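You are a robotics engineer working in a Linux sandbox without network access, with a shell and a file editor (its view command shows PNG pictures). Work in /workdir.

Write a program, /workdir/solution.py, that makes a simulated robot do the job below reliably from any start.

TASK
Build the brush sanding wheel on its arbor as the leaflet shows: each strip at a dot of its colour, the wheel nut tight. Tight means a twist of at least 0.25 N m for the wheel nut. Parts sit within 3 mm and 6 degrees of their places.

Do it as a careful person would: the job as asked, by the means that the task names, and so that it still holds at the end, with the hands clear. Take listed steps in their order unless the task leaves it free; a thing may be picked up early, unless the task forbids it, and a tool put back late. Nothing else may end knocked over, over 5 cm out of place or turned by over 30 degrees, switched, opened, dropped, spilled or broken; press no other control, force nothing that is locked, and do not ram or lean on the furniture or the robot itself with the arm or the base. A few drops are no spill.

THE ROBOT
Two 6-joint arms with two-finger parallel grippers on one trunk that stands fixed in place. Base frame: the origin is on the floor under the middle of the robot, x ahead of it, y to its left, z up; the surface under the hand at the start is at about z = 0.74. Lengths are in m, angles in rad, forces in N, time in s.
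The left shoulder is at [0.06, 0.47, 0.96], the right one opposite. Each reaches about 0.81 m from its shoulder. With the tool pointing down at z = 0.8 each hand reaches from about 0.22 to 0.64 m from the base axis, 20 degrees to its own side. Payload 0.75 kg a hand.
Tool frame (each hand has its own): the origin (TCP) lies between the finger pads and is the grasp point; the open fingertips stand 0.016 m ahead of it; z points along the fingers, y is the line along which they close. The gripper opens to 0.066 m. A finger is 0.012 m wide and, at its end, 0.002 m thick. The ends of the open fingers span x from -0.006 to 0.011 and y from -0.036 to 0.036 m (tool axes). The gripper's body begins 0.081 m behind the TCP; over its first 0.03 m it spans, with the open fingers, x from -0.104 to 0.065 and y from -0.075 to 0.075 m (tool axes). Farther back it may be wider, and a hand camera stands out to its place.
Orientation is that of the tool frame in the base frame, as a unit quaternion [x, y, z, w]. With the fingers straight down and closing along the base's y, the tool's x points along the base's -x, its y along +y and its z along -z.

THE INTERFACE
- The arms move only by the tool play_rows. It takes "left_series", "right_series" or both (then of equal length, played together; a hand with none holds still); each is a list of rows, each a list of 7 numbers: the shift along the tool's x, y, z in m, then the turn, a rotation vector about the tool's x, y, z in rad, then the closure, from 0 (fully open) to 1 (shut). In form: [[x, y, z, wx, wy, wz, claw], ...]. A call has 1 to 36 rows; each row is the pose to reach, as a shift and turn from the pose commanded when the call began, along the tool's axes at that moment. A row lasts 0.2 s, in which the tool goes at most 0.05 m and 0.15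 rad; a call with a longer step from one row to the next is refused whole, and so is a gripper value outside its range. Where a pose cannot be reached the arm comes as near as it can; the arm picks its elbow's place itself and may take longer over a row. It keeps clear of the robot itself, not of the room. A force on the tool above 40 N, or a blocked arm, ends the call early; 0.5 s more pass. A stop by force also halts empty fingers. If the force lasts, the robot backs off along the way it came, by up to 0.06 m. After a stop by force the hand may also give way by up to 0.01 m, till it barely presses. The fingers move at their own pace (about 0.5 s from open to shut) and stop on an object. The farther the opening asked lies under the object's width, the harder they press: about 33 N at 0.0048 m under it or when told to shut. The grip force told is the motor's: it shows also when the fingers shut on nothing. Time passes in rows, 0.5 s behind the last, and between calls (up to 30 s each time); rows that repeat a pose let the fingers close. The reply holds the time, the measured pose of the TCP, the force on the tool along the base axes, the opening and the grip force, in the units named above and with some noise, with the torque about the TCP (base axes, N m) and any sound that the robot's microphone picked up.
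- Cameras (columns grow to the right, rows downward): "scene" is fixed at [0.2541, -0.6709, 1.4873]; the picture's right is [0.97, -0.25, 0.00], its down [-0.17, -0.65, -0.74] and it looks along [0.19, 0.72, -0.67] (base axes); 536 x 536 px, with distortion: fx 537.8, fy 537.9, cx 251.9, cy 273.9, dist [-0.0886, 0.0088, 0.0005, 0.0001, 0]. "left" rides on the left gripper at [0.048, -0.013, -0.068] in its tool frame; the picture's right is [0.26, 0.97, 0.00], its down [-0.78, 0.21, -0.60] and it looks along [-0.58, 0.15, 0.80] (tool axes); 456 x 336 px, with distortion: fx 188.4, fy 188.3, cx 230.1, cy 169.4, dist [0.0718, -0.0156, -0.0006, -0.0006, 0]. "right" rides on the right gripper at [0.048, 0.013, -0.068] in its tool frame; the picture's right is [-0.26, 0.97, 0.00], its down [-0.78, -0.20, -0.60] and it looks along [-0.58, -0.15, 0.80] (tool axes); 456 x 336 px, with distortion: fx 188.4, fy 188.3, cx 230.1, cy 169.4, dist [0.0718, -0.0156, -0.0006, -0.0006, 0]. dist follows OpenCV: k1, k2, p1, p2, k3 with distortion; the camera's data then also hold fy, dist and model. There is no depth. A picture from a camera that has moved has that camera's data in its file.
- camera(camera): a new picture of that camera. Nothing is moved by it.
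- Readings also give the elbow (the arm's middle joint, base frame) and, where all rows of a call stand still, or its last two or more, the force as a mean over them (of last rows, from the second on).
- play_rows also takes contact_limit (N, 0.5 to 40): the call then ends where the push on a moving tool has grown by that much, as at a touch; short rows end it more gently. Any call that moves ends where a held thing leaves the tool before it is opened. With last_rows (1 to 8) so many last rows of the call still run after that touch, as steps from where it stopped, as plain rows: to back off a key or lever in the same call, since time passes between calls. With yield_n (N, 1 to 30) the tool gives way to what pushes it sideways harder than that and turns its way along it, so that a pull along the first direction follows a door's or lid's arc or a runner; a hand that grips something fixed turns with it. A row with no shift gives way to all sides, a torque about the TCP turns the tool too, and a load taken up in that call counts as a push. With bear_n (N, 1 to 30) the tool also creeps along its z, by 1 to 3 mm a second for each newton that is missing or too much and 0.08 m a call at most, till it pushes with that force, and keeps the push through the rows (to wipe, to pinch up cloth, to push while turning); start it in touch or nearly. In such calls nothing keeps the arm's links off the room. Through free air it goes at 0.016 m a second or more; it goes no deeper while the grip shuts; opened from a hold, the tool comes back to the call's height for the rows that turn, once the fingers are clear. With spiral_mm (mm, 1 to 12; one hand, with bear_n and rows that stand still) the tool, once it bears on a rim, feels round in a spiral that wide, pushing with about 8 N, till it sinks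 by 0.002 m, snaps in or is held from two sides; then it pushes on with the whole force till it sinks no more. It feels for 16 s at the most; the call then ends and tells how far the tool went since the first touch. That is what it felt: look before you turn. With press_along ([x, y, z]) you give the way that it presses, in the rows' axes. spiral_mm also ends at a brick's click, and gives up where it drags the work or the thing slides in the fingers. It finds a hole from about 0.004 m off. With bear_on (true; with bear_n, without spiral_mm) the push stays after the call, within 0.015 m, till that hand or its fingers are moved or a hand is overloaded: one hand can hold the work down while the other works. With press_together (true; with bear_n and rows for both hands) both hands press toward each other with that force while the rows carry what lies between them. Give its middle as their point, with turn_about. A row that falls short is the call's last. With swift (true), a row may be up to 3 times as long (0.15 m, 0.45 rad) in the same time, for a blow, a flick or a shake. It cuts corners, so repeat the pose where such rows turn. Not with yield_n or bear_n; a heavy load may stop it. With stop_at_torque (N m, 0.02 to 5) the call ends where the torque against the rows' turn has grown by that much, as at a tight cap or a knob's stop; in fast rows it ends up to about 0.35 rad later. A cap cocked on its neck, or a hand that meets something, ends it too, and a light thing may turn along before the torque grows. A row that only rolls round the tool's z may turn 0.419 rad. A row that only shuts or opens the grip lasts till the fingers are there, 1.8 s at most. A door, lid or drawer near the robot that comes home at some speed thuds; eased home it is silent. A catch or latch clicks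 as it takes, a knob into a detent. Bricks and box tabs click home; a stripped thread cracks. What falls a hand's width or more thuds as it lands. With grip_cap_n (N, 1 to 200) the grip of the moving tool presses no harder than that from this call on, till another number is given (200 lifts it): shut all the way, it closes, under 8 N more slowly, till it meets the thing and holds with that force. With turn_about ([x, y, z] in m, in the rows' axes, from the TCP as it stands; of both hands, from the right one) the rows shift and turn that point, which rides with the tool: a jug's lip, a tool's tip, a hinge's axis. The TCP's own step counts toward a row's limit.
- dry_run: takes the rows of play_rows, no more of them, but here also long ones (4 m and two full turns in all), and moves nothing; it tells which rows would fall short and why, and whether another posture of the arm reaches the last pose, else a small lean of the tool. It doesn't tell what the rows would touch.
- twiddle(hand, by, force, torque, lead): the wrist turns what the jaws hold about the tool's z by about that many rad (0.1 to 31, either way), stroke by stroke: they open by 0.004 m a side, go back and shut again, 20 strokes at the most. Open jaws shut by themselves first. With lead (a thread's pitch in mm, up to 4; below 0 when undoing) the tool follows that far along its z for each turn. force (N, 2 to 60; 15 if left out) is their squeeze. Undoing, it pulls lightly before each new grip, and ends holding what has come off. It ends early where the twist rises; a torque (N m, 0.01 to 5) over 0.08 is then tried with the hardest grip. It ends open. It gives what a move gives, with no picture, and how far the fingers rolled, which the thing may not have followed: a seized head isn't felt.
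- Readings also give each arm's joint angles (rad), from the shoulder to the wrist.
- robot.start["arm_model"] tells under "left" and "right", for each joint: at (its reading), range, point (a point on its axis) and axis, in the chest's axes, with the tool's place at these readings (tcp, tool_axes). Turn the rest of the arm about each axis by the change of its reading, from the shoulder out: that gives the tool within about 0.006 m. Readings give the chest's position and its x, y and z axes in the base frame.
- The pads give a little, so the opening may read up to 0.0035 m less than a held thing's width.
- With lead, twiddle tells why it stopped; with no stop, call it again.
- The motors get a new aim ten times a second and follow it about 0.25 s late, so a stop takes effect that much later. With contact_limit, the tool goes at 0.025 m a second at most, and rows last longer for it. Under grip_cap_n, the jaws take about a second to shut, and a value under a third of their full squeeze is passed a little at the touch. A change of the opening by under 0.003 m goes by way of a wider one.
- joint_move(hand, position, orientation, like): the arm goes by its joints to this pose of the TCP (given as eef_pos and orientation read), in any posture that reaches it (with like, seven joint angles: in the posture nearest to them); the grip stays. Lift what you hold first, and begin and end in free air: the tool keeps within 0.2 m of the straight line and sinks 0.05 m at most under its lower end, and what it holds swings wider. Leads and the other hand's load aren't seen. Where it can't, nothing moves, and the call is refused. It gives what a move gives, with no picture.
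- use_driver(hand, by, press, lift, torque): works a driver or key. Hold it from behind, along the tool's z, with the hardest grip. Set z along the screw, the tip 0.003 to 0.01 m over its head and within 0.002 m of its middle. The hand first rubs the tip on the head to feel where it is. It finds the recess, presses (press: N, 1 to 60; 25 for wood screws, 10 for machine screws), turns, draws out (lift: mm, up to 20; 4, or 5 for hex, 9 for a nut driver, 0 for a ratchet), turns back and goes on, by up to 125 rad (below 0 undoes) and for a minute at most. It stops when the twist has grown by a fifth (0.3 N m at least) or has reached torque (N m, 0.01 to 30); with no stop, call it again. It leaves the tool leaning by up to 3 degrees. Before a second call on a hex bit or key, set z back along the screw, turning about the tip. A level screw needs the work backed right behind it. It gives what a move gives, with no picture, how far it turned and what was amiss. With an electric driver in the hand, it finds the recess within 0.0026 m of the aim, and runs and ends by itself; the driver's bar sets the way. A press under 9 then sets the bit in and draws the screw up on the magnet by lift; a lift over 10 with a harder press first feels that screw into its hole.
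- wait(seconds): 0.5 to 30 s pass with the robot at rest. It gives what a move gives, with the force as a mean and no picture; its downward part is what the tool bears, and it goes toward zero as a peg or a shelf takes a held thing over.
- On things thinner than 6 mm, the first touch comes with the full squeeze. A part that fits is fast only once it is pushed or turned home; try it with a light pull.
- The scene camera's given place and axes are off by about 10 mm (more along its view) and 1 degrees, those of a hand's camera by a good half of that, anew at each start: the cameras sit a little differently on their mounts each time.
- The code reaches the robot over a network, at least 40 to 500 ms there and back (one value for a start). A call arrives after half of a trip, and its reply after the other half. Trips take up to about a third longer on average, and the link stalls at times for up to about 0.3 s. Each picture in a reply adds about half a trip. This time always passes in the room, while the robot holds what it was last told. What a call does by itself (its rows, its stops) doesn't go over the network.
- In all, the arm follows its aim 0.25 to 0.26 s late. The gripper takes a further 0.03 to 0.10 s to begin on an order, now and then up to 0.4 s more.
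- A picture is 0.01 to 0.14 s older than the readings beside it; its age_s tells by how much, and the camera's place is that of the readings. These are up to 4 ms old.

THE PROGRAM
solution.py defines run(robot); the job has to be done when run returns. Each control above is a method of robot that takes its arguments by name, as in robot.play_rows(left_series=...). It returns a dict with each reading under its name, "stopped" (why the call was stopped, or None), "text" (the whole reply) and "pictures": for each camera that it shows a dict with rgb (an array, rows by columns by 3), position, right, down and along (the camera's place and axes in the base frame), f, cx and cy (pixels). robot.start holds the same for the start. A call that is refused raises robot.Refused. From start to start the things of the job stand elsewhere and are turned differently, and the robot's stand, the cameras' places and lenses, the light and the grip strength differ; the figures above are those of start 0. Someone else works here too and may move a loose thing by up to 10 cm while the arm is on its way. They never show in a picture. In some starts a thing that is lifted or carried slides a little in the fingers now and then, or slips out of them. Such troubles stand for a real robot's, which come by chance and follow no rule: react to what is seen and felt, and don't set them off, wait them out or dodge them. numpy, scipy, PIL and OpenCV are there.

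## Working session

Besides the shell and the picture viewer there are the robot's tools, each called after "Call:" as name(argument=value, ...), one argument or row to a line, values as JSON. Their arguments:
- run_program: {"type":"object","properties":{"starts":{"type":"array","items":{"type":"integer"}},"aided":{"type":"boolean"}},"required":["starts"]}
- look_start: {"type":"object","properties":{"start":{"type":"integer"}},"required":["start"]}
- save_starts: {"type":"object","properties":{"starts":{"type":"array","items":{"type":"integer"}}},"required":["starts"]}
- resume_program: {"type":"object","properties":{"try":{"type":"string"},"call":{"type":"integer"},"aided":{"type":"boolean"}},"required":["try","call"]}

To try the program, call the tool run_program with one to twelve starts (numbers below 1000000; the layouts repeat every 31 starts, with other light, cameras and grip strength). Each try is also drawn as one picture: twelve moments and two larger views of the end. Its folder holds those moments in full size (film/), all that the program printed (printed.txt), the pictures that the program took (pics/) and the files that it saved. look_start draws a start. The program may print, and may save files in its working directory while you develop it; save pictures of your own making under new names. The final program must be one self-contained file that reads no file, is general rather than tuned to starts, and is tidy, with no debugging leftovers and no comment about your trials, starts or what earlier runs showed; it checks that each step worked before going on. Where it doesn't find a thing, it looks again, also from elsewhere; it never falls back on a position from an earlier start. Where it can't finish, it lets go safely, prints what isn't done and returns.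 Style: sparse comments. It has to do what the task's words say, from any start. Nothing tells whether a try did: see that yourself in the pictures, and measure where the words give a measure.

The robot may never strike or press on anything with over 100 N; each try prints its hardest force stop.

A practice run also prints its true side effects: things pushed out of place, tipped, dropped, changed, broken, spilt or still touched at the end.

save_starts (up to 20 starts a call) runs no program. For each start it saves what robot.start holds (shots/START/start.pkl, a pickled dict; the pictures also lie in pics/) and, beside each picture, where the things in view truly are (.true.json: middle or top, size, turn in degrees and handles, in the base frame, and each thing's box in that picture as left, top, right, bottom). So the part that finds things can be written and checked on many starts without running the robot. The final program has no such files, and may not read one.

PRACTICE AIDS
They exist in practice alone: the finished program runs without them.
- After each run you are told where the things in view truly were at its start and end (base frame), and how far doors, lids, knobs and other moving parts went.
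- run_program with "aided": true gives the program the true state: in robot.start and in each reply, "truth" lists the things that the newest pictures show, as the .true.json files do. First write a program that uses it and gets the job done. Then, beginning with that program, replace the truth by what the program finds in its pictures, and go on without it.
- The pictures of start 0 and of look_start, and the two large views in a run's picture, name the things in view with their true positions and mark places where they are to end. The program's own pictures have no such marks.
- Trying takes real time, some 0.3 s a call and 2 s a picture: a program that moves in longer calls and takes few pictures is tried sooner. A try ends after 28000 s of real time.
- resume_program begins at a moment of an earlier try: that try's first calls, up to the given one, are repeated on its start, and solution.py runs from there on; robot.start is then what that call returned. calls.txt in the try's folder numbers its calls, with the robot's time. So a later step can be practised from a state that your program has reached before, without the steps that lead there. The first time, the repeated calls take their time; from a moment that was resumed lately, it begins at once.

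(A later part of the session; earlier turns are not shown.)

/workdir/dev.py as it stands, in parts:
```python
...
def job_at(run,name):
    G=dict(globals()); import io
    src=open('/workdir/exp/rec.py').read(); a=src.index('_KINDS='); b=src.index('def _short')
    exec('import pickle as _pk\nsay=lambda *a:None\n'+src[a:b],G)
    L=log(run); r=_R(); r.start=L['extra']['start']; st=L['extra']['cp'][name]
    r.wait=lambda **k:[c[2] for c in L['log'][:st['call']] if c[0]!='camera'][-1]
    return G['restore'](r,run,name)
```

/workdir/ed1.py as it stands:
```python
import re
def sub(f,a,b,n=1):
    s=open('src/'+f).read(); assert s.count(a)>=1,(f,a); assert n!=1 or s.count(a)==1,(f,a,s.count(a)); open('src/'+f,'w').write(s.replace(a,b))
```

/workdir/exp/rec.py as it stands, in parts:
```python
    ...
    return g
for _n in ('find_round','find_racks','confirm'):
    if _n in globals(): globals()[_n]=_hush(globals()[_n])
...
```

```bash
cd /workdir && cat src/c_models.py src/a_geom.py
```

```text
# ---------------------------------------------------------------- shapes

def finger_shape(opening):
    """Outline of both fingers as the hand camera sees them; the frame is centred on the fingertips' width."""
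    s = Shape(1.5)
    facing = np.array([50.0, 0, -50])
    for side in (-1, 1):
        m, o = np.array([1, side, 1]), np.array([0, side * opening / MM / 2, 0])
        for a, b, out, weight in (([4.1, -0.07, 16], [-4.1, -0.07, 16], [0, 0, 1], 3),
                                  ([-5.5, 0, 14], [-23.7, 5.1, -35], [-1, -1, 0], 1),
                                  ([5.2, 2.96, 14], [11.2, 15.78, -16], [1, 1, 0], 1)):
            s.edge(a * m + o, b * m + o, out * m + facing, out * m - facing, dark=1, weight=weight)
        blade = [[4.8, 0, 16], [-4.8, 0, 16], [4.8, 2.1, 16], [-4.8, 2.1, 16],
                 [-27.5, 6.1, -45], [24, 6.1, -45], [17, 28.2, -45], [-17, 28.2, -45]]
        root = [[x, y, z] for x in (-28, 27) for y, z in ((5, -30), (45, -30), (8, -70), (50, -70))]
        s.solids += [hull((np.array(part) * m + o) * MM) for part in (blade, root)]
    return s


def rounded_square(half, radius, n=5):
    return np.concatenate([circle(radius, 4 * n, k * np.pi / 2)[:n + 1] + circle((half - radius) * 2 ** 0.5, 4, np.pi / 4)[k]
                           for k in range(4)])


def ring_shape(radius, bore, height, chamfer, dark=0):
    profile = np.array([(bore, 0), (radius - chamfer, 0), (radius, chamfer), (radius, height - chamfer),
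                        (radius - chamfer, height), (bore, height), (bore, 0)])
    normals = unit(np.diff(profile, axis=0))[:, ::-1] * [1, -1]
    s = Shape(9)
    for i, (r, z) in enumerate(profile[1:-1]):
        n = 40 if r > bore else 20
        for a in np.arange(n) * 2 * np.pi / n:
            ends = [r / np.cos(np.pi / n) * heading(a + side * np.pi / n) + z * UP for side in (-1, 1)]
            s.edge(*ends, *(out * heading(a) + up * UP for out, up in normals[i:i + 2]), smooth=i < 3, dark=dark)
    s.spacing = 3
    s.solid(circle(radius - chamfer - 0.3, 24), 0.3, height - 0.3)
    return s.prism(circle(radius, 72), chamfer, height - chamfer, "s", solid=False, dark=dark)


PLATE_RIM, PLATE_TOP, HEX_TOP, STUD_TOP = 12.4 * MM, 14 * MM, 104.2 * MM, 124.2 * MM
SLOT_RADIUS, DOT_RADIUS, STRIP_HEIGHT = 22.1 * MM, 15.5 * MM, 60 * MM
NUT_TOP = 23.75 * MM


def star(radius):
    a = np.arange(40) * np.pi / 4
    return circle(1, 40) * (radius + 2.7 * np.cos(a) + 0.15 * np.cos(2 * a))[:, None]


def plate_shape():
    s = Shape(4).prism(rounded_square(60, 12.5), 0, PLATE_RIM / MM)
    s.prism(circle(17 / 3 ** 0.5, 6), PLATE_TOP / MM, HEX_TOP / MM, "ts")
    return s.prism(circle(5, 16), HEX_TOP / MM, STUD_TOP / MM, "ts")


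def hub_shape(mounted=False):
    """The x axis points to a corner of the bore, where a blue dot lies. Once mounted, only the top counts."""
    s = Shape(3)
    slot = np.array([[28.95, -1.72], [24.7, -1.72], [24.7, -3.3], [19.5, -3.3], [19.5, 3.3], [24.7, 3.3], [24.7, 1.72],
                     [28.95, 1.72], [28.47, 5.53], [27.42, 9.44]])
    turns = [rot_z(k * np.pi / 6)[:2, :2].T for k in range(12)]
    for R in turns:
        s.prism((circle(2.57, 8) + [DOT_RADIUS / MM, 0]) @ R, 0, 60, "t", solid=False, inner=True)
    s.prism(np.concatenate([slot @ R for R in turns]), 0, 60, "t" if mounted else "tb", solid=False, inner=True)
    if mounted:
        return s.prism(circle(17 / 3 ** 0.5, 6), 60, 64.2, "").prism(circle(5, 12), 64.2, 84.2, "")
    s.prism(circle(11.3, 6)[::-1], 0, 60, "tb", solid=False, inner=True)
    s.spacing = 6
    for R, side in itertools.product(turns, (-1, 1)):
        foot = np.r_[[28.95, 1.72 * side] @ R, 0]
        s.edge(foot, foot + 60 * UP, np.r_[[0, -side] @ R, 0], unit(foot), inner=True, weight=0.5)
    s.spacing = 4
    return s.prism(circle(28.9, 36), 0, 60, weight=0.6)


def nut_shape():
    """The black knob shows only by its outline; the brass bush stands out on top."""
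    s = Shape(5).prism(star(20.95), 10.9, 23.2, "tb", solid=False, dark=1)
    s.spacing = 3.3
    s.prism(star(21.2), 11.9, 22.2, "s", solid=False, dark=1)
    s.rows[:, 12] = 1
    s.prism(circle(12.85, 24), 0.5, 10.9, "s", dark=1)
    s.solid(circle(18.2, 10, np.pi / 5), 11.2, 22.9)
    s.solid(circle(23.1, 5), 11.2, 22.9)
    s.spacing = 5
    s.prism(circle(12.85, 24), 0, 10.9, "b", solid=False, dark=1)
    return s.prism(circle(8.1, 20), 23.2, NUT_TOP / MM, "t", solid=False, weight=1.5)


def strip_shape():
    """Origin under the bead, x toward the brush; the cloth faces -y."""
    bead, neck, holder = rectangle(-2.2, 2.2, -2.85, 2.85), rectangle(2.2, 7.7, -1.4, 1.4), rectangle(7.7, 17, -3.55, 3.55)
    profile = np.array([bead[0], bead[1], neck[0], neck[1], *holder, neck[2], neck[3], bead[2], bead[3]])
    s = Shape(2).prism(profile, 3, 60, "ts", solid=False).prism(holder, 0, 60, "b")
    s.prism(rectangle(-1.3, 1.3, -1.95, 1.95), 0, 3, "b")
    s.solid(bead, 3, 60)
    s.solid(neck, 0, 60)
    s.spacing = 3
    return s.prism(np.array([[17, -3.15], [52.8, -3.15], [50.8, 2.85], [17, 2.85]]), 0.5, 59, weight=0.6)


def leaflet_shape():
    s, corners = Shape(10), np.array([[0, -220, 1], [0, 220, 1], [139, 220, 246], [139, -220, 246]], float)
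    face = unit(np.cross(corners[3] - corners[0], corners[1] - corners[0]))
    for a, b in zip(corners, np.roll(corners, -1, 0)):
        s.edge(a, b, face, unit(np.cross(face, b - a)))
    return s


PLATE, LEAFLET = plate_shape(), leaflet_shape()


# ---------------------------------------------------------------- kinds of parts

def is_red(c):
    return c[..., 0] > 1.45 * np.maximum(c[..., 1], c[..., 2]) + 0.02


def is_blue(c):
    return (c[..., 2] > 1.3 * c[..., 0] + 0.02) & (c[..., 2] > 1.1 * c[..., 1])


def is_wood(c):
    return (c[..., 0] > 1.3 * c[..., 2] + 0.02) & (c[..., 1] > 1.12 * c[..., 2]) & (c[..., 0] < 1.6 * c[..., 1])


def is_dark(c):
    return c.max(-1) < 0.5


def is_grey(c):
    return (c.min(-1) > 0.3) & (c.max(-1) < 1.25 * c.min(-1))


class Block:
    """An obstacle: a rounded rectangle in its frame's xy plane, filled between two heights."""

    def __init__(self, T, top, radius=0.0, half=(0.0, 0.0), bottom=0.0):
        self.T, self.top, self.radius, self.half, self.bottom = T, top, radius, np.array(half), bottom

    def at(self, T):
        return Block(T @ self.T, self.top, self.radius, self.half, self.bottom)

    def distance(self, P):
        L = apply(inv(self.T), P)
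        beside = np.abs(L[..., :2]) - self.half
        side = np.linalg.norm(np.maximum(beside, 0), axis=-1) + np.minimum(beside.max(-1), 0) - self.radius
        over = np.maximum(L[..., 2] - self.top, self.bottom - L[..., 2])
        return np.where((side > 0) & (over > 0), np.hypot(side, over), np.maximum(side, over))

    def ridge(self):
        """Centres and radius of balls along the top of a slim block, which could pass between a hand's points."""
        girth = self.radius + self.half[1]
        xs = np.linspace(-1, 1, 1 + int(self.half[0] / 0.0035)) * max(self.half[0] - girth, 0) if girth < 0.012 else ()
        return [(*apply(self.T, (x, 0, self.top - girth)), girth) for x in xs]

    def surface(self):
        around = circle(1, 12, np.pi / 12)
        outline = np.r_[self.radius * around + np.sign(around) * self.half, [(0, 0)]]
        return apply(self.T, [(x, y, z) for x, y in outline for z in np.linspace(self.bottom, self.top, 3)])


class Grasp:
    """The tool's pose in a part's frame, the width pinched, how little the hold is liked, and how far to press down."""

    def __init__(self, tip, toward, lean, width, cost=0.0, press=0.0):
        self.T = pose(leaning(toward, lean), tip) @ shift(z=-TIP)
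        self.width, self.opening, self.cost, self.press = width, min(width + 0.022, OPEN), cost, press


class Kind:
    """A sort of part: edges, bulk, symmetry, coloured spots (points in mm, normal, test), top outline and grasps."""

    def __init__(self, name, shape, block, folds, spots, outline=None, grasps=()):
        self.name, self.shape, self.block, self.spots, self.outline, self.grasps = name, shape, block, spots, outline, grasps
        self.round = folds > 12
        self.turns = np.array([turn(2 * np.pi * k / folds) for k in range(folds)])
        self.points = block.surface()
        self.middle = apply(block.T, [0, 0, block.top / 2])
        self.rests, self.lying_grasps = [shift(-self.middle[0])], []

    def ups(self, T):
        return [T[:3, :3] @ rest[2, :3] for rest in self.rests]

    def settled(self, T):
        """T turned about the thing's middle into the way of resting that it is near to, if any."""
        up = max(self.ups(T), key=lambda up: up[2])
        middle = apply(T, self.middle)
        return shift(*middle) @ righting(up) @ shift(*-middle) @ T if up[2] > 0.985 else T


class RollerKind(Kind):
    """A cylinder, which may come to lie on its side or on its head. lines: what it shows from above as it lies (mm)."""

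    def __init__(self, *description, lines):
        super().__init__(*description)
        self.lines, radius = lines, self.block.radius
        self.rests.append(pose(rot_y(np.pi / 2), radius * UP) @ shift(*-self.middle))
        self.lying_grasps = [Grasp(self.middle + 0.007 * leaning(toward, lean)[:, 2], toward, lean, 2 * radius, 1)
                             for toward in np.arange(0, 359 / len(self.turns), 15) * DEG
                             for lean in np.array([60, 70, 82, 98, 112, 125, 140]) * DEG]

    def ups(self, T):
        return [T[:3, 2], -T[:3, 2], unit(UP - T[2, 2] * T[:3, 2])]


def round_grasps(width, floor, beyond, liked, toward=0.0, aside=0.0):
    """Pinches across the axis: the fingertips' lowest corner is at the floor's height, and so far beyond the axis."""
    return [Grasp(rot_z(toward) @ [-beyond, aside, floor + 4.8 * MM * np.sin(lean)], toward, lean, width, abs(lean - liked))
            for lean in np.arange(10, 56, 5) * DEG]


def level(points, z):
    return np.c_[points, np.full(len(points), z)]


class StripKind(Kind):
    """A brush strip, which stands on its foot or lies on either face."""

    def __init__(self, name, colour):
        faces = [(np.array([(x, y, z) for x in xs for z in range(8, 60, 11)], float), np.sign(y) * np.array([0, 1, 0]), test)
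                 for xs, y, test in (((12, 25, 42), -3.6, colour), ((12,), 3.6, colour), ((28, 42), 3, is_wood))]
        top = level([(0, 0), (10, 0), (12, 0), (14, 0)], 60), UP, colour
        tips = level([(x, 0.5) for x in range(22, 47, 6)], 59), UP, is_wood
        back = np.array([(-2.2, 0, z) for z in range(8, 60, 11)]), np.array([-1, 0, 0]), colour
        super().__init__(name, strip_shape(), Block(shift(0.0252), STRIP_HEIGHT, half=(0.0274, 0.0036)), 1,
                         faces + [top, tips, back], grasps=self.standing_grasps())
        self.colour, self.lying_grasps = colour, self.flat_grasps()
        self.rests += [pose(rot_x(side * np.pi / 2), 0.0035 * UP) @ shift(*-self.middle) for side in (-1, 1)]

    @staticmethod
    def standing_grasps():
        """From end to end with the hand beside the strip, or across the holder with the hand over the bead or the brush."""
        def grasp(x, toward, lean, width, cost):
            return Grasp(np.array([x, 0, 0.051]) + 0.009 * leaning(toward, lean)[:, 2], toward, lean, width, cost)

        leans = np.arange(10, 56, 5) * DEG
        return ([grasp(0.0252, side * np.pi / 2, lean, 0.0535, abs(lean - 0.5) + 3 * max(lean - 0.75, 0))
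                 for side in (-1, 1) for lean in leans] +
                [grasp(0.012, toward, lean, 0.0063, cost + abs(lean - 0.5) + 4 * max(lean - 0.75, 0))
                 for toward, cost in ((np.pi, 2.6), (0, 3.5)) for lean in leans])

    @staticmethod
    def flat_grasps():
        """From end to end, with the fingertips down at the face that the strip lies on."""
        return [Grasp(np.array([0.0252, side * (4.8 * abs(np.cos(lean)) - 3.2) * MM, z]), side * np.pi / 2, lean, 0.0535,
                      1 + abs(lean - 1.1) + 30 * (0.044 - z), press=4 * MM)
                for side in (-1, 1) for lean in np.array([56, 63, 70, 80, 95, 110, 125, 140]) * DEG for z in (0.044, 0.02)]

    @staticmethod
    def skin():
        """Points on a strip about its middle, their normals times their areas, and which lie on bristles."""
        half, points, normals = np.array([27.4, 3.3, 30]) * MM, [], []
        for axis, side in itertools.product(range(3), (-1, 1)):
            ticks = [[side] if k == axis else [0] if k == 1 else np.arange(-5, 6, 2) / 6 for k in range(3)]
            face = list(itertools.product(*ticks))
            points += face
            normals += [np.eye(3)[axis] * side * 4 * half.prod() / half[axis] / len(face)] * len(face)
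        points, normals = np.array(points) * half, np.array(normals)
        return points, normals, (points[:, 0] > -0.008) & (normals[:, 1] >= 0)


OPEN, TIP = 0.066, 16 * MM
COLLAR = RollerKind("spacer collar", ring_shape(18, 11.15, 16, 0.5), Block(shift(), 0.016, 0.018), 36,
                    [(level(circle(14.2, 12), 16), UP, is_grey)], [circle(17.8), circle(10.5)],
                    round_grasps(0.036, 2.5 * MM, 7 * MM, 0.7), lines=[rectangle(-8, 8, -18, 18)])
FLANGE = Kind("flange", ring_shape(28.8, 11.2, 10, 0.7, 1), Block(shift(), 0.010, 0.029), 36,
              [(level(circle(r, 12), 10), UP, is_dark) for r in (16, 25)], [circle(28.7), circle(10.5)],
              round_grasps(0.058, 1.5 * MM, 6 * MM, 0.6))
HUB = RollerKind("hub", hub_shape(), Block(shift(), 0.060, 0.029), 6,
                 [(level(circle(15.5, 6, start), 60), UP, test) for start, test in ((0, is_blue), (np.pi / 6, is_red))],
                 [circle(28.9), circle(10.5)], [g for k in range(4) for g in round_grasps(0.058, 32 * MM, 8 * MM, 0.5, k * 15 * DEG)],
                 lines=[np.array([[-30.0, y], [30, y]]) for y in range(-20, 21, 4)])
WHEEL = Kind("wheel", hub_shape(True), HUB.block, 6, HUB.spots)
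NUT = Kind("wheel nut", nut_shape(), Block(shift(), 0.024, 0.024), 5,
           [(level(circle(6.6, 10), NUT_TOP / MM), UP, is_wood)], [star(21.1)],
           [g for side in (-1, 1) for g in round_grasps(0.043, 8 * MM, 6 * MM, 0.7, (36 + 18 * side) * DEG, 2 * side * MM)])
COARSE, FINE = StripKind("coarse strip", is_red), StripKind("fine strip", is_blue)
RACK = Kind("rack", Shape(6).prism(rectangle(-127, 127, -40, 40), 0, 22.6), Block(shift(), 0.024, half=(0.13, 0.04)), 2,
            [(level([(x, y) for x in range(-120, 121, 20) for y in (-35, 35)], 23), UP, is_wood)])
POCKETS = [shift(0.04 * k - 0.101, 0.025, 0.008) @ turn(-np.pi / 2) for k in range(6)]


class Thing:
    """A part at pose T (None while unknown or in a hand); held is its pose in the tool's frame, goal where it is headed."""

    def __init__(self, kind, T=None):
        self.kind, self.T, self.held = kind, T, None
        self.last_place, self.rack, self.goal, self.fitted = None, None, None, False

    def lose(self):
        if self.T is not None:
            self.last_place, self.T = self.T[:3, 3], None

    def block(self):
        return self.kind.block.at(self.T)

    def fallen(self):
        return self.T is not None and tilt_of(self.T) > 0.3

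    def grasps(self):
        return self.kind.grasps + self.kind.lying_grasps if self.fallen() else self.kind.grasps
"""Builds the brush sanding wheel: collar, flange, hub, coarse strips, fine strips, flange, nut."""
import contextlib
import functools
import itertools

import cv2
import numpy as np
from scipy.optimize import least_squares, linear_sum_assignment
from scipy.spatial import ConvexHull
from scipy.spatial.transform import Rotation

MM = 0.001
DEG = np.pi / 180
TABLE = 0.74
UP = np.array([0.0, 0.0, 1.0])
cv2.setNumThreads(1)


class Failed(Exception):
    """A step that cannot be finished."""


class Stopped(Failed):
    """A move that ended early."""


class Lost(Failed):
    """A thing that is not where it was taken to be."""


# ---------------------------------------------------------------- frames

def rot_x(a):
    c, s = np.cos(a), np.sin(a)
    return np.array([[1.0, 0, 0], [0, c, -s], [0, s, c]])


def rot_y(a):
    c, s = np.cos(a), np.sin(a)
    return np.array([[c, 0, s], [0, 1.0, 0], [-s, 0, c]])


def rot_z(a):
    c, s = np.cos(a), np.sin(a)
    return np.array([[c, -s, 0], [s, c, 0], [0, 0, 1.0]])


def pose(R=None, p=(0, 0, 0)):
    T = np.eye(4)
    if R is not None:
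        T[:3, :3] = R
    T[:3, 3] = p
    return T


def shift(x=0.0, y=0.0, z=0.0):
    return pose(None, (x, y, z))


def turn(a):
    return pose(rot_z(a))


def inv(T):
    return pose(T[:3, :3].T, -T[:3, :3].T @ T[:3, 3])


def apply(T, P):
    return np.asarray(P) @ T[:3, :3].T + T[:3, 3]


def to_pose(v):
    return pose(cv2.Rodrigues(np.array(v[3:6], float))[0], v[:3])


def to_vec(T):
    return np.r_[T[:3, 3], Rotation.from_matrix(T[:3, :3]).as_rotvec()]


def gap(A, B):
    v = to_vec(inv(A) @ B)
    return np.linalg.norm(v[:3]), np.linalg.norm(v[3:])


def blend(A, B, t):
    return A @ to_pose(to_vec(inv(A) @ B) * t)


def wrap(a, period=2 * np.pi):
    return (a + period / 2) % period - period / 2


def unit(v):
    return v / np.maximum(np.linalg.norm(v, axis=-1, keepdims=True), 1e-12)


def heading(a):
    return np.array([np.cos(a), np.sin(a), 0.0])


def yaw_of(T):
    return np.arctan2(T[1, 0] - T[0, 1], T[0, 0] + T[1, 1])


def bearing_of(v):
    return np.arctan2(v[1], v[0])


def tilt_of(T):
    return np.arccos(np.clip(T[2, 2], -1, 1))


def leaning(toward, lean, roll=0.0):
    """Tool axes with the wrist leaning to the given bearing; at roll 0 the camera is on the low side."""
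    return rot_z(toward + np.pi) @ rot_y(np.pi - lean) @ rot_z(roll)


def righting(up):
    """The least rotation that makes this direction point up."""
    axis = np.cross(up, UP)
    return to_pose(np.r_[0, 0, 0, unit(axis) * np.arctan2(np.linalg.norm(axis), up[2])])
```

```bash
cd /workdir && cat src/e_find.py; cat lg.py; cat exp/tail.py
```

```text
# ---------------------------------------------------------------- finding things

def ground_map(view, z, centre, half, cell):
    """The picture laid on the plane at height z: colours, which cells are seen, and the cells' places."""
    xs = centre[0] + np.arange(-half[0], half[0], cell)
    ys = centre[1] + np.arange(-half[1], half[1], cell)
    P = np.stack([*np.meshgrid(xs, ys, indexing="ij"), np.full((len(xs), len(ys)), z)], -1)
    C = apply(inv(view.T), P)
    uv = view.project(C)
    seen = (C[..., 2] > 0.02) & (view.sample(view.free(), uv) > 0.99)
    seen &= (view.T[2, 3] - z) > 0.35 * np.linalg.norm(C, axis=-1)
    return view.sample(view.soft, uv), seen, P


def peaks(score, count, spread, floor):
    top = (score >= cv2.dilate(score, np.ones((spread, spread), np.uint8))) & (score > floor)
    index = np.argwhere(top)
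    return [tuple(i) for i in index[np.argsort(-score[top])][:count]]


def outline_places(view, loops, z, centre, half, cell, yaws=(0.0,), count=5):
    """Likely places (score, x, y, yaw) of a level outline at height z, given as closed loops in mm."""
    rgb, seen, P = ground_map(view, z, centre, half, cell)
    grey = cv2.GaussianBlur(np.log(rgb.mean(2) + 30), (0, 0), 0.8)
    g = cv2.Scharr(grey, -1, 0, 1, scale=1 / 32) + 1j * cv2.Scharr(grey, -1, 1, 0, scale=1 / 32)
    field = g ** 2 / np.maximum(np.abs(g), 0.04) / (np.abs(g) + 1e-6) * cv2.erode(seen.astype(np.uint8), np.ones((5, 5)))
    n = int(np.linalg.norm(np.concatenate(loops), axis=1).max() * MM / cell) + 3
    found = []
    for yaw in yaws:
        kernel, total = np.zeros((2 * n + 1, 2 * n + 1), complex), 0
        for loop in loops:
            points = (loop @ [1, 1j]) * np.exp(1j * yaw) * MM / cell
            for a, b in zip(points, np.roll(points, -1)):
                steps = int(2 * abs(b - a)) + 1
                p = a + (b - a) * (np.arange(steps) + 0.5) / steps
                np.add.at(kernel, (np.rint(p.real).astype(int) + n, np.rint(p.imag).astype(int) + n),
                          -(b - a) ** 2 / abs(b - a) / steps)
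                total += abs(b - a)
        score = sum(cv2.filter2D(part(field).astype(np.float32), -1, part(kernel / total).astype(np.float32),
                                 borderType=cv2.BORDER_CONSTANT) for part in (np.real, np.imag))
        found += [(score[i], *P[i][:2], yaw) for i in peaks(score, count, max(3, n // 2), 0.2)]
    return sorted(found, reverse=True)[:count]


def refine(view, shape, guess, sigma, radius=0.0, depths=(1.0,), count=1):
    """Fits of a shape near a guess (base frame), first slid by up to radius (m); camera frame, the best first."""
    prior = inv(view.T) @ guess
    reach = radius * view.f[0] / max(np.linalg.norm(prior[:3, 3]), 0.05)
    starts = [pose(prior[:3, :3], prior[:3, 3] * depth) for depth in depths]
    if radius:
        starts = [T for start in starts for T in slide(view, shape, start, reach, count)] or starts
    return sorted((fit_edges(view, shape, T, prior, sigma, (5, 4, 3, 2, 1.5, 1.5)) for T in starts), key=lambda fit: -fit.score)


def adjoint(T):
    x, y, z = T[:3, 3]
    A = np.zeros((6, 6))
    A[:3, :3] = A[3:, 3:] = T[:3, :3]
    A[:3, 3:] = np.array([[0, -z, y], [z, 0, -x], [-y, x, 0]]) @ T[:3, :3]
    return A


def calibrate(arms, sightings, plate):
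    """Joint offsets of both arms and the plate's pose, from (arm, joint readings, fit of the plate) triples."""
    whiten = []
    for arm, _, fit in sightings:
        A = adjoint(inv(fit.T) @ arm.mount @ shift(z=-0.03))
        cover = 9 * np.linalg.inv(fit.info + np.eye(6)) + A @ np.diag([0.0008 ** 2] * 3 + [0.006 ** 2] * 3) @ A.T
        whiten.append(np.linalg.cholesky(np.linalg.inv(cover)).T)

    def residuals(x):
        offsets, T = dict(zip(arms, x[:12].reshape(2, 6))), pose(rot_z(x[15]), x[12:15])
        misses = [W @ to_vec(inv(fit.T) @ arm.mount @ inv(arm.forward(q + offsets[arm])) @ T)
                  for (arm, q, fit), W in zip(sightings, whiten)]
        return np.r_[np.ravel(misses), x[:12] / np.tile([0.02, 0.025, 0.035, 0.05, 0.05, 0.06], 2), (x[14] - TABLE) / 0.002]

    x = np.r_[arms[0].offsets, arms[1].offsets, plate[:3, 3], yaw_of(plate)]
    for loss in ("soft_l1", "cauchy"):
        x = least_squares(residuals, x, loss=loss, f_scale=2.0, x_scale=0.01).x
    arms[0].offsets, arms[1].offsets = x[:6], x[6:12]
    misses = np.linalg.norm(residuals(x)[:-13].reshape(-1, 6), axis=1)
    return pose(rot_z(x[15]), x[12:15]), misses


def paint(view, kind, T):
    """The share of the kind's coloured spots that look right with the thing at T (camera frame); None if few are seen."""
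    eye, shares, counts = inv(T)[:3, 3], [], []
    for points, normal, test in kind.spots:
        P = points * MM
        P = P[(unit(eye - P) @ normal > 0.12) & view.sees(apply(T, P))]
        P = P[~hidden(P + 0.5 * MM * normal, eye, kind.shape.solids)]
        hits = test(view.sample(view.soft, view.project(apply(T, P))) / view.white)
        shares.append(hits.sum() / max(len(hits), 1))
        counts.append(min(len(hits), 5))
    return np.average(shares, weights=counts) if sum(counts) >= 4 else None


def rest_sigma(kind, T, across, yaw, tilt=0.015):
    """How far a thing that rests on something level may differ from the guess T, as an information matrix."""
    axes = adjoint(pose(T[:3, :3]) @ shift(*-kind.middle * [1, 1, tilt_of(T) > 1]))
    yaw = 0.002 if kind.round and tilt_of(T) < 1 else yaw
    return axes.T @ np.diag(np.array([across, across, 0.1 * tilt, tilt, tilt, yaw]) ** -2.0) @ axes


def sight(view, kind, guess, sigma, radius=0.0, depths=(1.0,), count=1, coloured=True):
    """A fit of the kind near a guess, whose score also counts colour and how much of the thing is in view."""
    fits = refine(view, kind.shape, guess, sigma, radius, depths, count)
    for fit in fits:
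        colour = paint(view, kind, fit.T) if coloured else 1.0
        fit.score *= 0.8 if colour is None else min(1.0, 0.15 + 1.1 * colour)
        fit.score *= min(1.0, fit.count / (0.3 * len(kind.shape.facing(fit.T)[0]) + 10))
        fit.world = view.T @ fit.T
    return max(fits, key=lambda fit: fit.score)


def dot_places(view, z, centre, half, cell=1.5 * MM):
    """Likely places (score, x, y, yaw) of the hub's ring of alternating dots."""
    rgb, seen, P = ground_map(view, z, centre, half, cell)
    rgb = rgb / view.white
    blueness = ((rgb[..., 2] - rgb[..., 0]) / (rgb.sum(2) + 0.3) * seen).astype(np.float32)
    s = np.arange(-14, 15) * cell
    w = s[:, None] + 1j * s
    ring = np.exp(-((np.abs(w) - DOT_RADIUS) / 0.0025) ** 2)
    kernel = ring / ring.sum() * np.exp(6j * np.angle(w))
    answer = sum(k * cv2.filter2D(blueness, -1, part(kernel).astype(np.float32)) for k, part in ((1, np.real), (1j, np.imag)))
    score = np.abs(answer).astype(np.float32)
    return [(score[i], *P[i][:2], np.angle(answer[i]) / 6) for i in peaks(score, 2, 21, 0.02)]


def foreground(view, z):
    """The middle of the near part of the picture, on the plane at height z."""
    ray = view.on_plane(view.c - [0, 40], z) - view.T[:3, 3]
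    return view.T[:3, 3] + ray * min(1.0, 0.3 / np.linalg.norm(ray))


def find_round(views, kind, floor=TABLE):
    """Poses of upright things of a round kind, the surest first."""
    found = []
    for view in views:
        z = floor + kind.block.top - MM
        centre = foreground(view, z)
        if kind is HUB:
            places = dot_places(view, z, centre, (0.3, 0.3))
        else:
            yaws = (0.0,) if kind.round else np.arange(0, 72, 12) * DEG
            places = outline_places(view, kind.outline, z, centre, (0.3, 0.3), 0.002, yaws, 4)
        for _, x, y, yaw in places:
            T = shift(x, y, floor) @ turn(yaw)
            fit = sight(view, kind, T, rest_sigma(kind, T, 0.005, 0.1), 0.003)
            if fit.score > 0.45:
                found.append((fit.score * min(1.0, 0.3 / np.linalg.norm(fit.T[:3, 3])), view, fit.world))
    clusters = []
    for score, view, T in sorted(found, key=lambda f: -f[0]):
        near = [c for c in clusters if np.linalg.norm(c[1][:3, 3] - T[:3, 3]) < 0.015]
        if near:
            near[0][0].setdefault(view, score)
        else:
            clusters.append(({view: score}, T))
    return sorted(((sum(scores.values()), kind.settled(T)) for scores, T in clusters), key=lambda c: -c[0])


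def find_toppled(views, kind, others):
    """Likely poses of a cylinder that lies on its side or stands on its head, clear of the other things."""
    radius, height, found = kind.block.radius, kind.block.top, []
    ways = [(kind.lines, 1.4 * radius, np.arange(0, 180, 15) * DEG, kind.rests[1])]
    ways += [(kind.outline, height, (0.0,), pose(rot_y(np.pi), height * UP))] * (not kind.round)
    for view, (loops, z, yaws, rest) in itertools.product(views, ways):
        places = []
        for _, x, y, yaw in outline_places(view, loops, TABLE + z, foreground(view, TABLE + z), (0.3, 0.3), 0.002, yaws, 12):
            T = shift(x, y, TABLE) @ turn(yaw) @ rest
            if len(places) < 3 and min(block.distance(np.array([x, y, TABLE + 0.01])) for block in others) > 0.004 and all(
                    gap(T, other)[0] > 0.02 for other in places):
                places.append(T)
        for T, roll in itertools.product(places, (0,) if kind.round else (0, 10, 20)):
            T = T @ turn(roll * DEG)
            fit = sight(view, kind, T, rest_sigma(kind, T, 0.01, 0.15, 0.03), 0.012, coloured=False)
            found.append((fit.score * min(1.0, 0.3 / np.linalg.norm(fit.T[:3, 3])), kind.settled(fit.world)))
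    best = [T for _, T in sorted(found, key=lambda f: -f[0])[:6]]
    flip = shift(*kind.middle) @ pose(rot_x(np.pi)) @ shift(*-kind.middle)
    return best + [T @ F for T in best for F in (turn(np.pi / 6), flip, flip @ turn(np.pi / 6)) if not kind.round]


def silhouette(view, blocks):
    mask = np.zeros(view.valid.shape, np.uint8)
    for block in blocks:
        P = apply(inv(view.T), block.surface())
        if (P[:, 2] > 0.02).sum() > 2:
            corners = view.project(P[P[:, 2] > 0.02]).clip(-3000, 3000).astype(np.int32)
            cv2.fillConvexPoly(mask, cv2.convexHull(corners), 1)
    return cv2.dilate(mask, np.ones((7, 7), np.uint8)) > 0


def strip_evidence(view, kind, alike, others):
    """How much each pixel speaks for a strip's colour and for its bristles. alike: known blocks that may show that colour."""
    rgb, same = view.soft / view.white, silhouette(view, alike)
    known = same | silhouette(view, others)
    against = np.where(known, -0.3, -1.0)
    layers = np.stack([np.where(kind.colour(rgb), ~same, against), np.where(is_wood(rgb), ~known, against)], -1)
    return cv2.GaussianBlur((layers * view.free()[..., None]).astype(np.float32), (0, 0), 1.2)


def find_strip(views, kind, alike, others):
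    """Likely poses of a strip in any attitude: a random search for the pose that covers most of its colours in all views."""
    random, (points, normals, bristles) = np.random.default_rng(0), kind.skin()
    evidence = [strip_evidence(view, kind, alike, others) for view in views]

    def merit(R, p):
        P, N, total = points @ R.swapaxes(1, 2) + p[:, None], normals @ R.swapaxes(1, 2), 0
        for view, layers in zip(views, evidence):
            ray = view.T[:3, 3] - P
            far = np.linalg.norm(ray, axis=-1)
            layer = view.sample(layers, view.project(-ray @ view.T[:3, :3]))
            area = np.maximum((ray * N).sum(-1), 0) / far / np.maximum(far, 0.2) ** 2
            total = total + (area * np.where(bristles, layer[..., 1], layer[..., 0])).sum(1)
        return total - 3 * np.maximum(TABLE - 0.002 - P[..., 2].min(1), 0)

    seeds = []
    for view, layers in zip(views, evidence):
        pixels = np.argwhere(layers[..., 0] > 0.6)[:, ::-1]
        for z in (0.004, 0.004, 0.03, 0.06, 0.1) if len(pixels) else ():
            seeds += list(view.on_plane(pixels[random.integers(len(pixels), size=min(len(pixels), 400))], TABLE + z))
    seeds = np.array([p for p in seeds if 0.15 < p[0] < 0.9 and abs(p[1]) < 0.65])
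    if not len(seeds):
        return []
    p = seeds[random.integers(len(seeds), size=6000)] + random.normal(size=(6000, 3)) * [0.01, 0.01, 0]
    yaws = Rotation.from_rotvec(random.uniform(0, 2 * np.pi, (6000, 1)) * UP).as_matrix()
    R = yaws @ np.array([rest[:3, :3] for rest in kind.rests])[np.where(p[:, 2] < TABLE + 0.01, random.integers(1, 3, 6000), 0)]
    tumbled = (p[:, 2] > TABLE + 0.01) & (random.random(6000) < 0.6)
    R[tumbled] = Rotation.from_quat(random.normal(size=(6000, 4))).as_matrix()[tumbled]
    score = merit(R, p)
    for count, spread in zip(np.geomspace(60, 6, 20).astype(int), np.geomspace(1, 0.1, 20)):
        k = np.argsort(-score)[:count]
        noise = random.normal(size=(count, 40, 6)) * spread * (random.random((count, 40, 6)) < 0.6)
        noise[:, 0] = 0
        R = Rotation.from_rotvec(0.3 * noise[..., :3].reshape(-1, 3)).as_matrix() @ np.repeat(R[k], 40, 0)
        p = (p[k, None] + 0.009 * noise[..., 3:]).reshape(-1, 3)
        score = merit(R, p)
        k = score.reshape(count, 40).argmax(1) + 40 * np.arange(count)
        R, p, score = R[k], p[k], score[k]
    best, p = score.max(), p[score.argmax()]
    R = np.array([R[score.argmax()] @ rot_x(flip) @ rot_y(k * np.pi / 2) for flip in (0, np.pi) for k in range(4)])
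    score = merit(R, np.tile(p + 0.002 * UP, (8, 1)))
    return [pose(turned, p) @ shift(*-kind.middle) for turned in R[score > 0.7 * score.max()] if best > 0.01]


def confirm(views, kind, guesses):
    """The mean score and pose of the guess whose edges and colours fit the three nearest views best."""
    results = [(0.0, None)]
    for T in guesses:
        middle = apply(T, kind.middle)
        near = sorted((view for view in views if view.sees(apply(inv(view.T), [middle]))[0]),
                      key=lambda view: np.linalg.norm(view.T[:3, 3] - middle))[:3]
        for across, angle in ((0.004, 0.1), (0.002, 0.05)) if near else ():
            T = kind.settled(T)
            fits = [sight(view, kind, T, rest_sigma(kind, T, across, angle, angle / 3), across) for view in near]
            scores = np.array([fit.score for fit in fits])
            T = T @ to_pose(np.average([to_vec(inv(T) @ fit.world) for fit in fits], axis=0, weights=scores ** 3 + 1e-9))
        if near:
            results.append(((scores.mean() + scores.max()) / 2, kind.settled(T)))
    return max(results, key=lambda result: result[0])


def nut_height(view, axis, span, floor):
    """How high the nut's foot stands over the given point, told by its brass bush; None if that shows less than floor."""
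    rgb = view.soft / view.white
    yellow = ((rgb[..., :2].min(2) - rgb[..., 2]) / (rgb.sum(2) + 0.3)).astype(np.float32)
    side = unit(np.cross(UP, axis - view.T[:3, 3]))
    places = np.array([d * side + h * UP for d in np.arange(-3, 3.1, 0.5) * MM for h in np.arange(*span, 0.25 * MM)])
    bush, knob = (view.sample(yellow, view.pixel(axis + places[:, None] + level(circle(r * MM, 24), NUT_TOP))) for r in (6.5, 13))
    score = bush.mean(1) - np.abs(knob).mean(1)
    return places[score.argmax(), 2] if score.max() > floor else None


def combine(views, kind, T, across, yaw):
    """The level pose of a thing near T on which the views agree, and its best score."""
    fits = [sight(view, kind, T, rest_sigma(kind, T, across, yaw), across) for view in views]
    weights = np.array([fit.score ** 3 * fit.count / np.linalg.norm(fit.T[:3, 3]) ** 2 for fit in fits]) + 1e-9
    move = np.average([to_vec(inv(T) @ fit.world) for fit in fits], axis=0, weights=weights)
    return T @ shift(*move[:2]) @ turn(move[5]), max(fit.score for fit in fits)


def find_racks(views):
    """Poses of the racks, each turned so that its strips' beads lie toward +y, with the kind of strips in it."""
    centre, half, cell = (0.52, 0.03), (0.36, 0.62), 0.004
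    votes = total = 0
    for view in views:
        rgb, seen, P = ground_map(view, TABLE + 0.015, centre, half, cell)
        rgb = rgb / view.white
        weight = (seen & ~is_red(rgb) & ~is_blue(rgb)) / np.linalg.norm(P - view.T[:3, 3], axis=-1) ** 2
        votes, total = votes + weight * is_wood(rgb), total + weight
    wood = (votes / np.maximum(total, 1e-6) - 0.4 * (total > 0)).astype(np.float32)
    s = np.arange(-40, 41) * cell
    found = []
    for yaw in np.arange(-90, 90, 3) * DEG:
        w = (s[:, None] + 1j * s) * np.exp(-1j * yaw)
        inside = (np.abs(w.real) < 0.128) & (np.abs(w.imag) < 0.041)
        score = cv2.filter2D(wood, -1, (inside / inside.sum()).astype(np.float32), borderType=cv2.BORDER_CONSTANT)
        found += [(score[i], *P[i][:2], yaw) for i in peaks(score, 3, 31, 0.2)]
    racks = []
    for _, x, y, yaw in sorted(found, reverse=True):
        if all(np.hypot(x - T[0, 3], y - T[1, 3]) > 0.15 for T, _ in racks):
            T = shift(x, y, TABLE) @ turn(yaw)
            near = [view for view in views if np.linalg.norm(view.T[:3, 3] - T[:3, 3]) < 0.42]
            for across in (0.012, 0.004):
                T = combine(near or views, RACK, T, across, 0.05)[0]
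            options = [(T @ R, kind) for R in RACK.turns for kind in (COARSE, FINE)]
            racks.append(max(options, key=lambda o: sum(painted(near, o[1], o[0] @ pocket) for pocket in POCKETS)))
    return racks


def painted(views, kind, T):
    shares = [paint(view, kind, inv(view.T) @ T) for view in views]
    return np.mean([s for s in shares if s is not None] or [0.0])


def find_leaflet(views, plate):
    """The leaflet's pose: its foot is a long line behind the plate, along which its outline is slid."""
    foot, lines = [np.array([[0, -220.0], [0, 220]])], []
    for view in views:
        lines += outline_places(view, foot, TABLE, plate[:2, 3] + [0.17, 0], (0.12, 0.45), 0.004, np.arange(-21, 22, 1.5) * DEG, 2)
    options = []
    for _, x, y, yaw in sorted((line for line in lines if line[1] > plate[0, 3] + 0.07), reverse=True)[:8]:
        T = shift(x, y, TABLE) @ turn(yaw) @ shift(y=plate[1, 3] - y)
        steps, score = np.arange(-0.15, 0.15, 0.003), 0
        for view in views:
            k, _, normal, dark = LEAFLET.visible(view, inv(view.T) @ T)
            uv = view.pixel(apply(T, LEAFLET.rows[k, None, :3] + steps[:, None] * [0, 1, 0]))
            if len(k):
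                clear = [contrast(view, uv + d * normal[:, None], normal, dark)[1] for d in (-3, -1.5, 0, 1.5, 3)]
                score = score + np.minimum(np.max(clear, 0) / 0.05, 1).sum(0)
        options.append((np.max(score), T @ shift(y=steps[np.argmax(score)])))
    return max(options, key=lambda option: option[0])[1] if options else None
# usage: lg.py run first last : compact call log
from dev import *
L=log(sys.argv[1]); a,b=int(sys.argv[2]),int(sys.argv[3])
for i,(n,kw,rep,tag) in enumerate(L['log'][a:b],a+1):
    side=kw.get('hand') or kw.get('camera') or ('left' if 'left_series' in kw else 'right')
    s=f"{i} {n[:6]} {side[0]} {tag[:8]} t{rep.get('t',0):.1f}"
    if n!='camera':
        rows=kw.get(side+'_series')
        s+=f" n{len(rows) if rows else 0} p{np.round(np.array(rep[side+'_eef_pos'])*1000).astype(int)} F{np.round(rep[side+'_wrist_force']).astype(int)} w{rep[side+'_gripper_width']*1000:.1f} g{rep[side+'_finger_force']:.0f}"
        if len(sys.argv)>4: s+=f" q{np.round(np.delete(rep[side+'_joint angles'],2),2)}"
        if rep['stopped']: s+=' STOP '+rep['stopped'][:110]
        s+=''.join(f' [{k}: {v}]' for k,v in rep.items() if 'sound' in k or 'heard' in k or 'reach' in k)
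    print(s)
def run(robot):
    r=Rec(robot); t0=_time.time(); c0=_time.process_time()
    try: experiment(r)
    except Exception: say(_tb.format_exc()); __import__('builtins').print(_tb.format_exc()[-100:])
    finally: say('real',round(_time.time()-t0),'cpu',round(_time.process_time()-c0),'robot',r.last['t']); r.save()
```

```bash
cd /workdir && python3 - <<'E'
from ed1 import sub
sub('exp/rec.py',"('find_round','find_racks','confirm')","('find_round','find_racks','confirm','find_toppled')")
E
grep -v "see#" runs/022_start13/out.txt | head -120
```

```text
restored 228.3 347.6 0.45899999999999996
>regain @138 t348
>regain @139 t348
case 021_start13 f2 137
== checkpoint resumed call 140 t 349.4
>attempt hub . . @140 t349
 >slide_on hub @140 t349
  >get_at hub @140 t349
   >search hub @140 t349
    >spot . hub @149 t384
     spotted 3 False
     = False
    >spot . hub @195 t459
     spotted 25 (array([ 419. , -107.8,  767.9]), 'up', array([-10.,   1.,   0.]), 'x', array([  0.4,   0.8, -10. ]))
     = True
    >spot . hub @203 t511
     spotted 3 (array([ 419.3, -107.2,  769.4]), 'up', array([-9.9,  1. , -0. ]), 'x', array([ 0.5,  0.9, -9.9]))
     = True
  >route hub . 0.1192 @203 t511
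   = (6.893 right g(44,98) [0.0 0.0 0.0 120] [370.0 -270.0 769.0 30] None)
  >pick right hub g(44,98) [0.0 0.0 0.0 120] @203 t511
   miss [-0.2  1.1 -1.6]
  >set_down right [370.0 -270.0 769.0 30] 0.066 @209 t545
   >check_hold right @211 t552
    held#29 3 best 0.83 [ 0.5  0.5  0.8  5.1 -1.4 17.5]
   miss [ 0.2 -1.1 -2.5]
  >get_at hub @217 t565
  >route hub . 0.1192 @217 t565
   = (2.739 right g(0,45) [0.0 0.0 0.0 60] [370.0 80.0 740.0 -150] None)
  >pick right hub g(0,45) [0.0 0.0 0.0 60] @217 t565
   ! Lost the hub is not where it was
  ! Lost the hub is not where it was
PRINT Trying again: the hub is not where it was.
 >slide_on hub @220 t582
  >get_at hub @220 t582
   >search hub @220 t582
    >spot . hub @226 t595
     spotted 3 (array([ 370.7, -301.5,  768.4]), 'up', array([-10.,   0.,   0.]), 'x', array([  0.,   0., -10.]))
     = True
  >route hub . 0.1192 @226 t595
   = (2.739 right g(0,45) [0.0 0.0 0.0 180] [370.0 80.0 740.0 -150] None)
  >pick right hub g(0,45) [0.0 0.0 0.0 180] @226 t595
   miss [ 2.5 -1.1  1.3]
   miss [1.4 0.5 0.1]
  >set_down right [370.0 80.0 740.0 -150] 0.066 @234 t636
   >check_hold right @236 t647
    held#35 3 best 0.79 [  0.4  -0.    0.2   1.1  -5.5 -17.5]
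   miss [-1.3 -2.5 -4. ]
   miss [ 0.1 -2.5 -3.7]
  >get_at hub @243 t665
  >route hub . 0.1192 @243 t665
   = (0.0472 left g(0,30) [0.0 0.0 0.0 0] [572.5 132.1 770.9 120] 0)
  >pick left hub g(0,30) [0.0 0.0 0.0 0] @243 t665
   miss [ 0.1  0.1 -0.8]
  >check_hold left @252 t698
   held#37 3 best 0.89 [ 0.6  0.1  0.4  0.3 -1.3  1.2]
  >enter left [572.5 132.1 845.1 120] 0.0007 False @254 t700
   miss [-0.7  1.  -3.8]
   miss [-1.2  1.6 -3.8]
   miss [ 0.9  1.9 -0.7]
   miss [-1.  -0.2 -0.2]
   >sunk left [572.5 132.1 845.1 120] @259 t723
    = 0.007435
   >sunk left [572.5 132.1 845.1 120] @259 t723
    = 0.007435
   = True
 >is_seated hub @262 t731
  = False
PRINT Trying again: the hub is not in its place.
 >slide_on hub @267 t738
  >get_at hub @267 t738
   >search hub @267 t738
    >spot . hub @273 t750
     spotted 3 (array([572.8, 132.3, 810.5]), 'up', array([ 0., -0., 10.]), 'x', array([10.,  0.,  0.]))
     = True
  >route hub . 0.1192 @273 t750
   = (0.0472 left g(0,30) [0.0 0.0 0.0 120] [572.5 132.1 770.9 120] 0)
  >pick left hub g(0,30) [0.0 0.0 0.0 120] @273 t750
   miss [-0.2 -0.6  1.7]
  >check_hold left @281 t774
   held#45 3 best 0.89 [-0.2 -0.1  0.5 -1.9 -0.3  8.1]
  >enter left [572.5 132.1 845.1 120] 0.0007 False @283 t776
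   miss [ 0.2 -0.2 -0.8]
   >sunk left [572.5 132.1 845.1 120] @285 t785
    = 0.008146
   >sunk left [572.5 132.1 845.1 120] @285 t785
    = 0.008146
   = True
 >is_seated hub @288 t794
  = False
PRINT Trying again: the hub is not in its place.
 >slide_on hub @293 t800
  >get_at hub @293 t800
   >search hub @293 t800
    >spot . hub @299 t813
     spotted 3 (array([572.6, 132.3, 810.6]), 'up', array([ 0., -0., 10.]), 'x', array([10.,  0.,  0.]))
     = True
  >route hub . 0.1192 @299 t813
   = (0.0472 left g(0,30) [0.0 0.0 0.0 120] [572.5 132.1 770.9 120] 0)
  >pick left hub g(0,30) [0.0 0.0 0.0 120] @299 t813
   miss [-0.3  0.8  2. ]
  >check_hold left @307 t836
   held#53 3 best 0.88 [  1.4  -0.1   0.5  -7.3 -33.9  17.5]
  >enter left [572.5 132.1 845.1 120] 0.0007 False @309 t838
   miss [-1.5  1.1 -2.8]
   miss [-1.3  0.8 -3.3]
   miss [0.9 0.  0.7]
   miss [ 0.3 -0.1 -0.7]
   >sunk left [572.5 132.1 845.1 120] @314 t861
    = 0.00763
   >sunk left [572.5 132.1 845.1 120] @314 t861
    = 0.00763
   = True
 >is_seated hub @317 t870
  = False
PRINT Trying again: the hub is not in its place.
 >slide_on hub @322 t876
  >get_at hub @322 t876
   >search hub @322 t876
    >spot . hub @328 t889Traceback (most recent call last):
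  File "<stdin>", line 2, in <module>
  File "/workdir/ed1.py", line 3, in sub
    s=open('src/'+f).read(); assert s.count(a)>=1,(f,a); assert n!=1 or s.count(a)==1,(f,a,s.count(a)); open('src/'+f,'w').write(s.replace(a,b))
      ~~~~^^^^^^^^^^
FileNotFoundError: [Errno 2] No such file or directory: 'src/exp/rec.py'
```

```bash
cd /workdir && grep -v "see#" runs/025_start1/out.txt | head -50; python3 lg.py 025_start1 0 22 q
```

```text
restored 1173.1 1189.6 1.375
>regain @469 t1190
>regain @470 t1190
case 021_start1 f15 468
== checkpoint resumed call 471 t 1191.2
>attempt flange . . @471 t1191
 >slide_on flange @471 t1191
  >get_at flange @471 t1191
  >route flange . 0.0492 @471 t1191
   = (2.263 left g(0,35) [0.0 0.0 0.0 150] [525.4 32.4 839.7 140] 0)
  >pick left flange g(0,35) [0.0 0.0 0.0 150] @471 t1191
   ! Lost the flange is not where it was
  ! Lost the flange is not where it was
PRINT Trying again: the flange is not where it was.
 >slide_on flange @474 t1196
  >get_at flange @474 t1196
   >search flange @474 t1196
    >spot . flange @480 t1207
     spotted 3 (array([791.4, 306.6, 742.8]), 'up', array([ 0.,  0., 10.]), 'x', array([10., -0.,  0.]))
     = True
   >make_room flange @480 t1207
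    = False
   >drag flange @480 t1207
   >search flange @484 t1218
    >spot . flange @490 t1226
     spotted 3 (array([791.9, 306.1, 742.5]), 'up', array([ 0.,  0., 10.]), 'x', array([10.,  0.,  0.]))
     = True
   >make_room flange @490 t1226
    = False
   >drag flange @490 t1226
   >search flange @494 t1238
    >spot . flange @500 t1246
     spotted 3 (array([791.8, 306. , 742.6]), 'up', array([ 0.,  0., 10.]), 'x', array([10.,  0.,  0.]))
     = True
   >make_room flange @500 t1246
    = False
   >drag flange @500 t1246
   >search flange @504 t1258
    >spot . flange @510 t1266
     spotted 3 (array([791.9, 306. , 742.5]), 'up', array([ 0.,  0., 10.]), 'x', array([10.,  0.,  0.]))
     = True
   >make_room flange @510 t1266
    = False
   >drag flange @510 t1266
   ! Failed no hand gets at the flange
  ! Failed no hand gets at the flange
PRINT Trying again: no hand gets at the flange.
 >slide_on flange @514 t1278
  >get_at flange @514 t1278
   >search flange @514 t1278
1 wait r  t1189.6 n0 p[ 302 -512 1002] F[6 0 0] w65.9 g0 q[-0.23 -0.35  2.13  0.07  1.37 -0.13]
2 joint_ l regain t1190.4 n0 p[649 266 907] F[-8  4 -4] w65.9 g0 q[ 0.36  0.87  0.74 -0.08  1.25  0.36]
3 joint_ r regain t1191.2 n0 p[ 302 -513 1002] F[ 5 -1  1] w65.9 g0 q[-0.23 -0.35  2.13  0.07  1.37 -0.13]
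4 play_r l pick t1194.3 n11 p[689 294 807] F[1 0 4] w65.9 g0 q[ 0.22  0.9   1.12  0.36  0.55 -0.55]
5 play_r l pick t1196.4 n8 p[692 292 794] F[-18   4   4] w65.9 g0 q[ 0.22  0.94  1.09  0.35  0.56 -0.54]
6 camera l pick t0.0
7 play_r l search t1199.3 n10 p[650 265 905] F[ 5 -1 -7] w65.9 g0 q[ 0.36  0.88  0.73 -0.08  1.25  0.36]
8 camera l search t0.0
9 play_r l search t1202.7 n12 p[668 341 897] F[-12   1   0] w65.9 g0 q[ 0.09  0.94  0.66  0.38  1.34 -1.08]
10 camera l search t0.0
11 play_r l search t1206.6 n16 p[642 244 900] F[ 25 -12  -1] w65.9 g0 q[ 0.44  0.85  0.82 -0.25  1.17  0.78]
12 camera l search t0.0
13 play_r l drag t1210.5 n11 p[764 314 787] F[1 1 3] w0.0 g25 q[ 0.28  1.12  0.92 -0.97  0.3   1.15]
14 play_r l drag t1213.0 n10 p[766 314 765] F[-6  2  9] w0.0 g25 q[ 0.28  1.18  0.89 -1.08  0.28  1.25]
15 play_r l drag t1217.0 n17 p[724 301 766] F[ 15  -3 -13] w0.0 g25 q[ 0.33  1.04  1.18 -1.64  0.29  1.86]
16 play_r l drag t1218.0 n2 p[728 299 806] F[ 13  -4 -12] w0.0 g26 q[ 0.33  0.96  1.2  -1.49  0.29  1.72]
17 play_r l search t1221.8 n16 p[704 288 893] F[ 8 -4 -5] w65.9 g0 q[ 0.32  0.95  0.68 -0.18  1.05  0.44]
18 camera l search t0.0
19 play_r l search t1224.1 n8 p[709 338 895] F[29 -4 -2] w65.9 g0 q[ 0.14  0.89  0.79  0.22  0.98 -0.43]
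20 camera l search t0.0
21 play_r l search t1226.4 n8 p[702 288 885] F[-23   8  -2] w65.9 g0 q[ 0.32  0.96  0.68 -0.18  1.05  0.44]
22 camera l search t0.0
```

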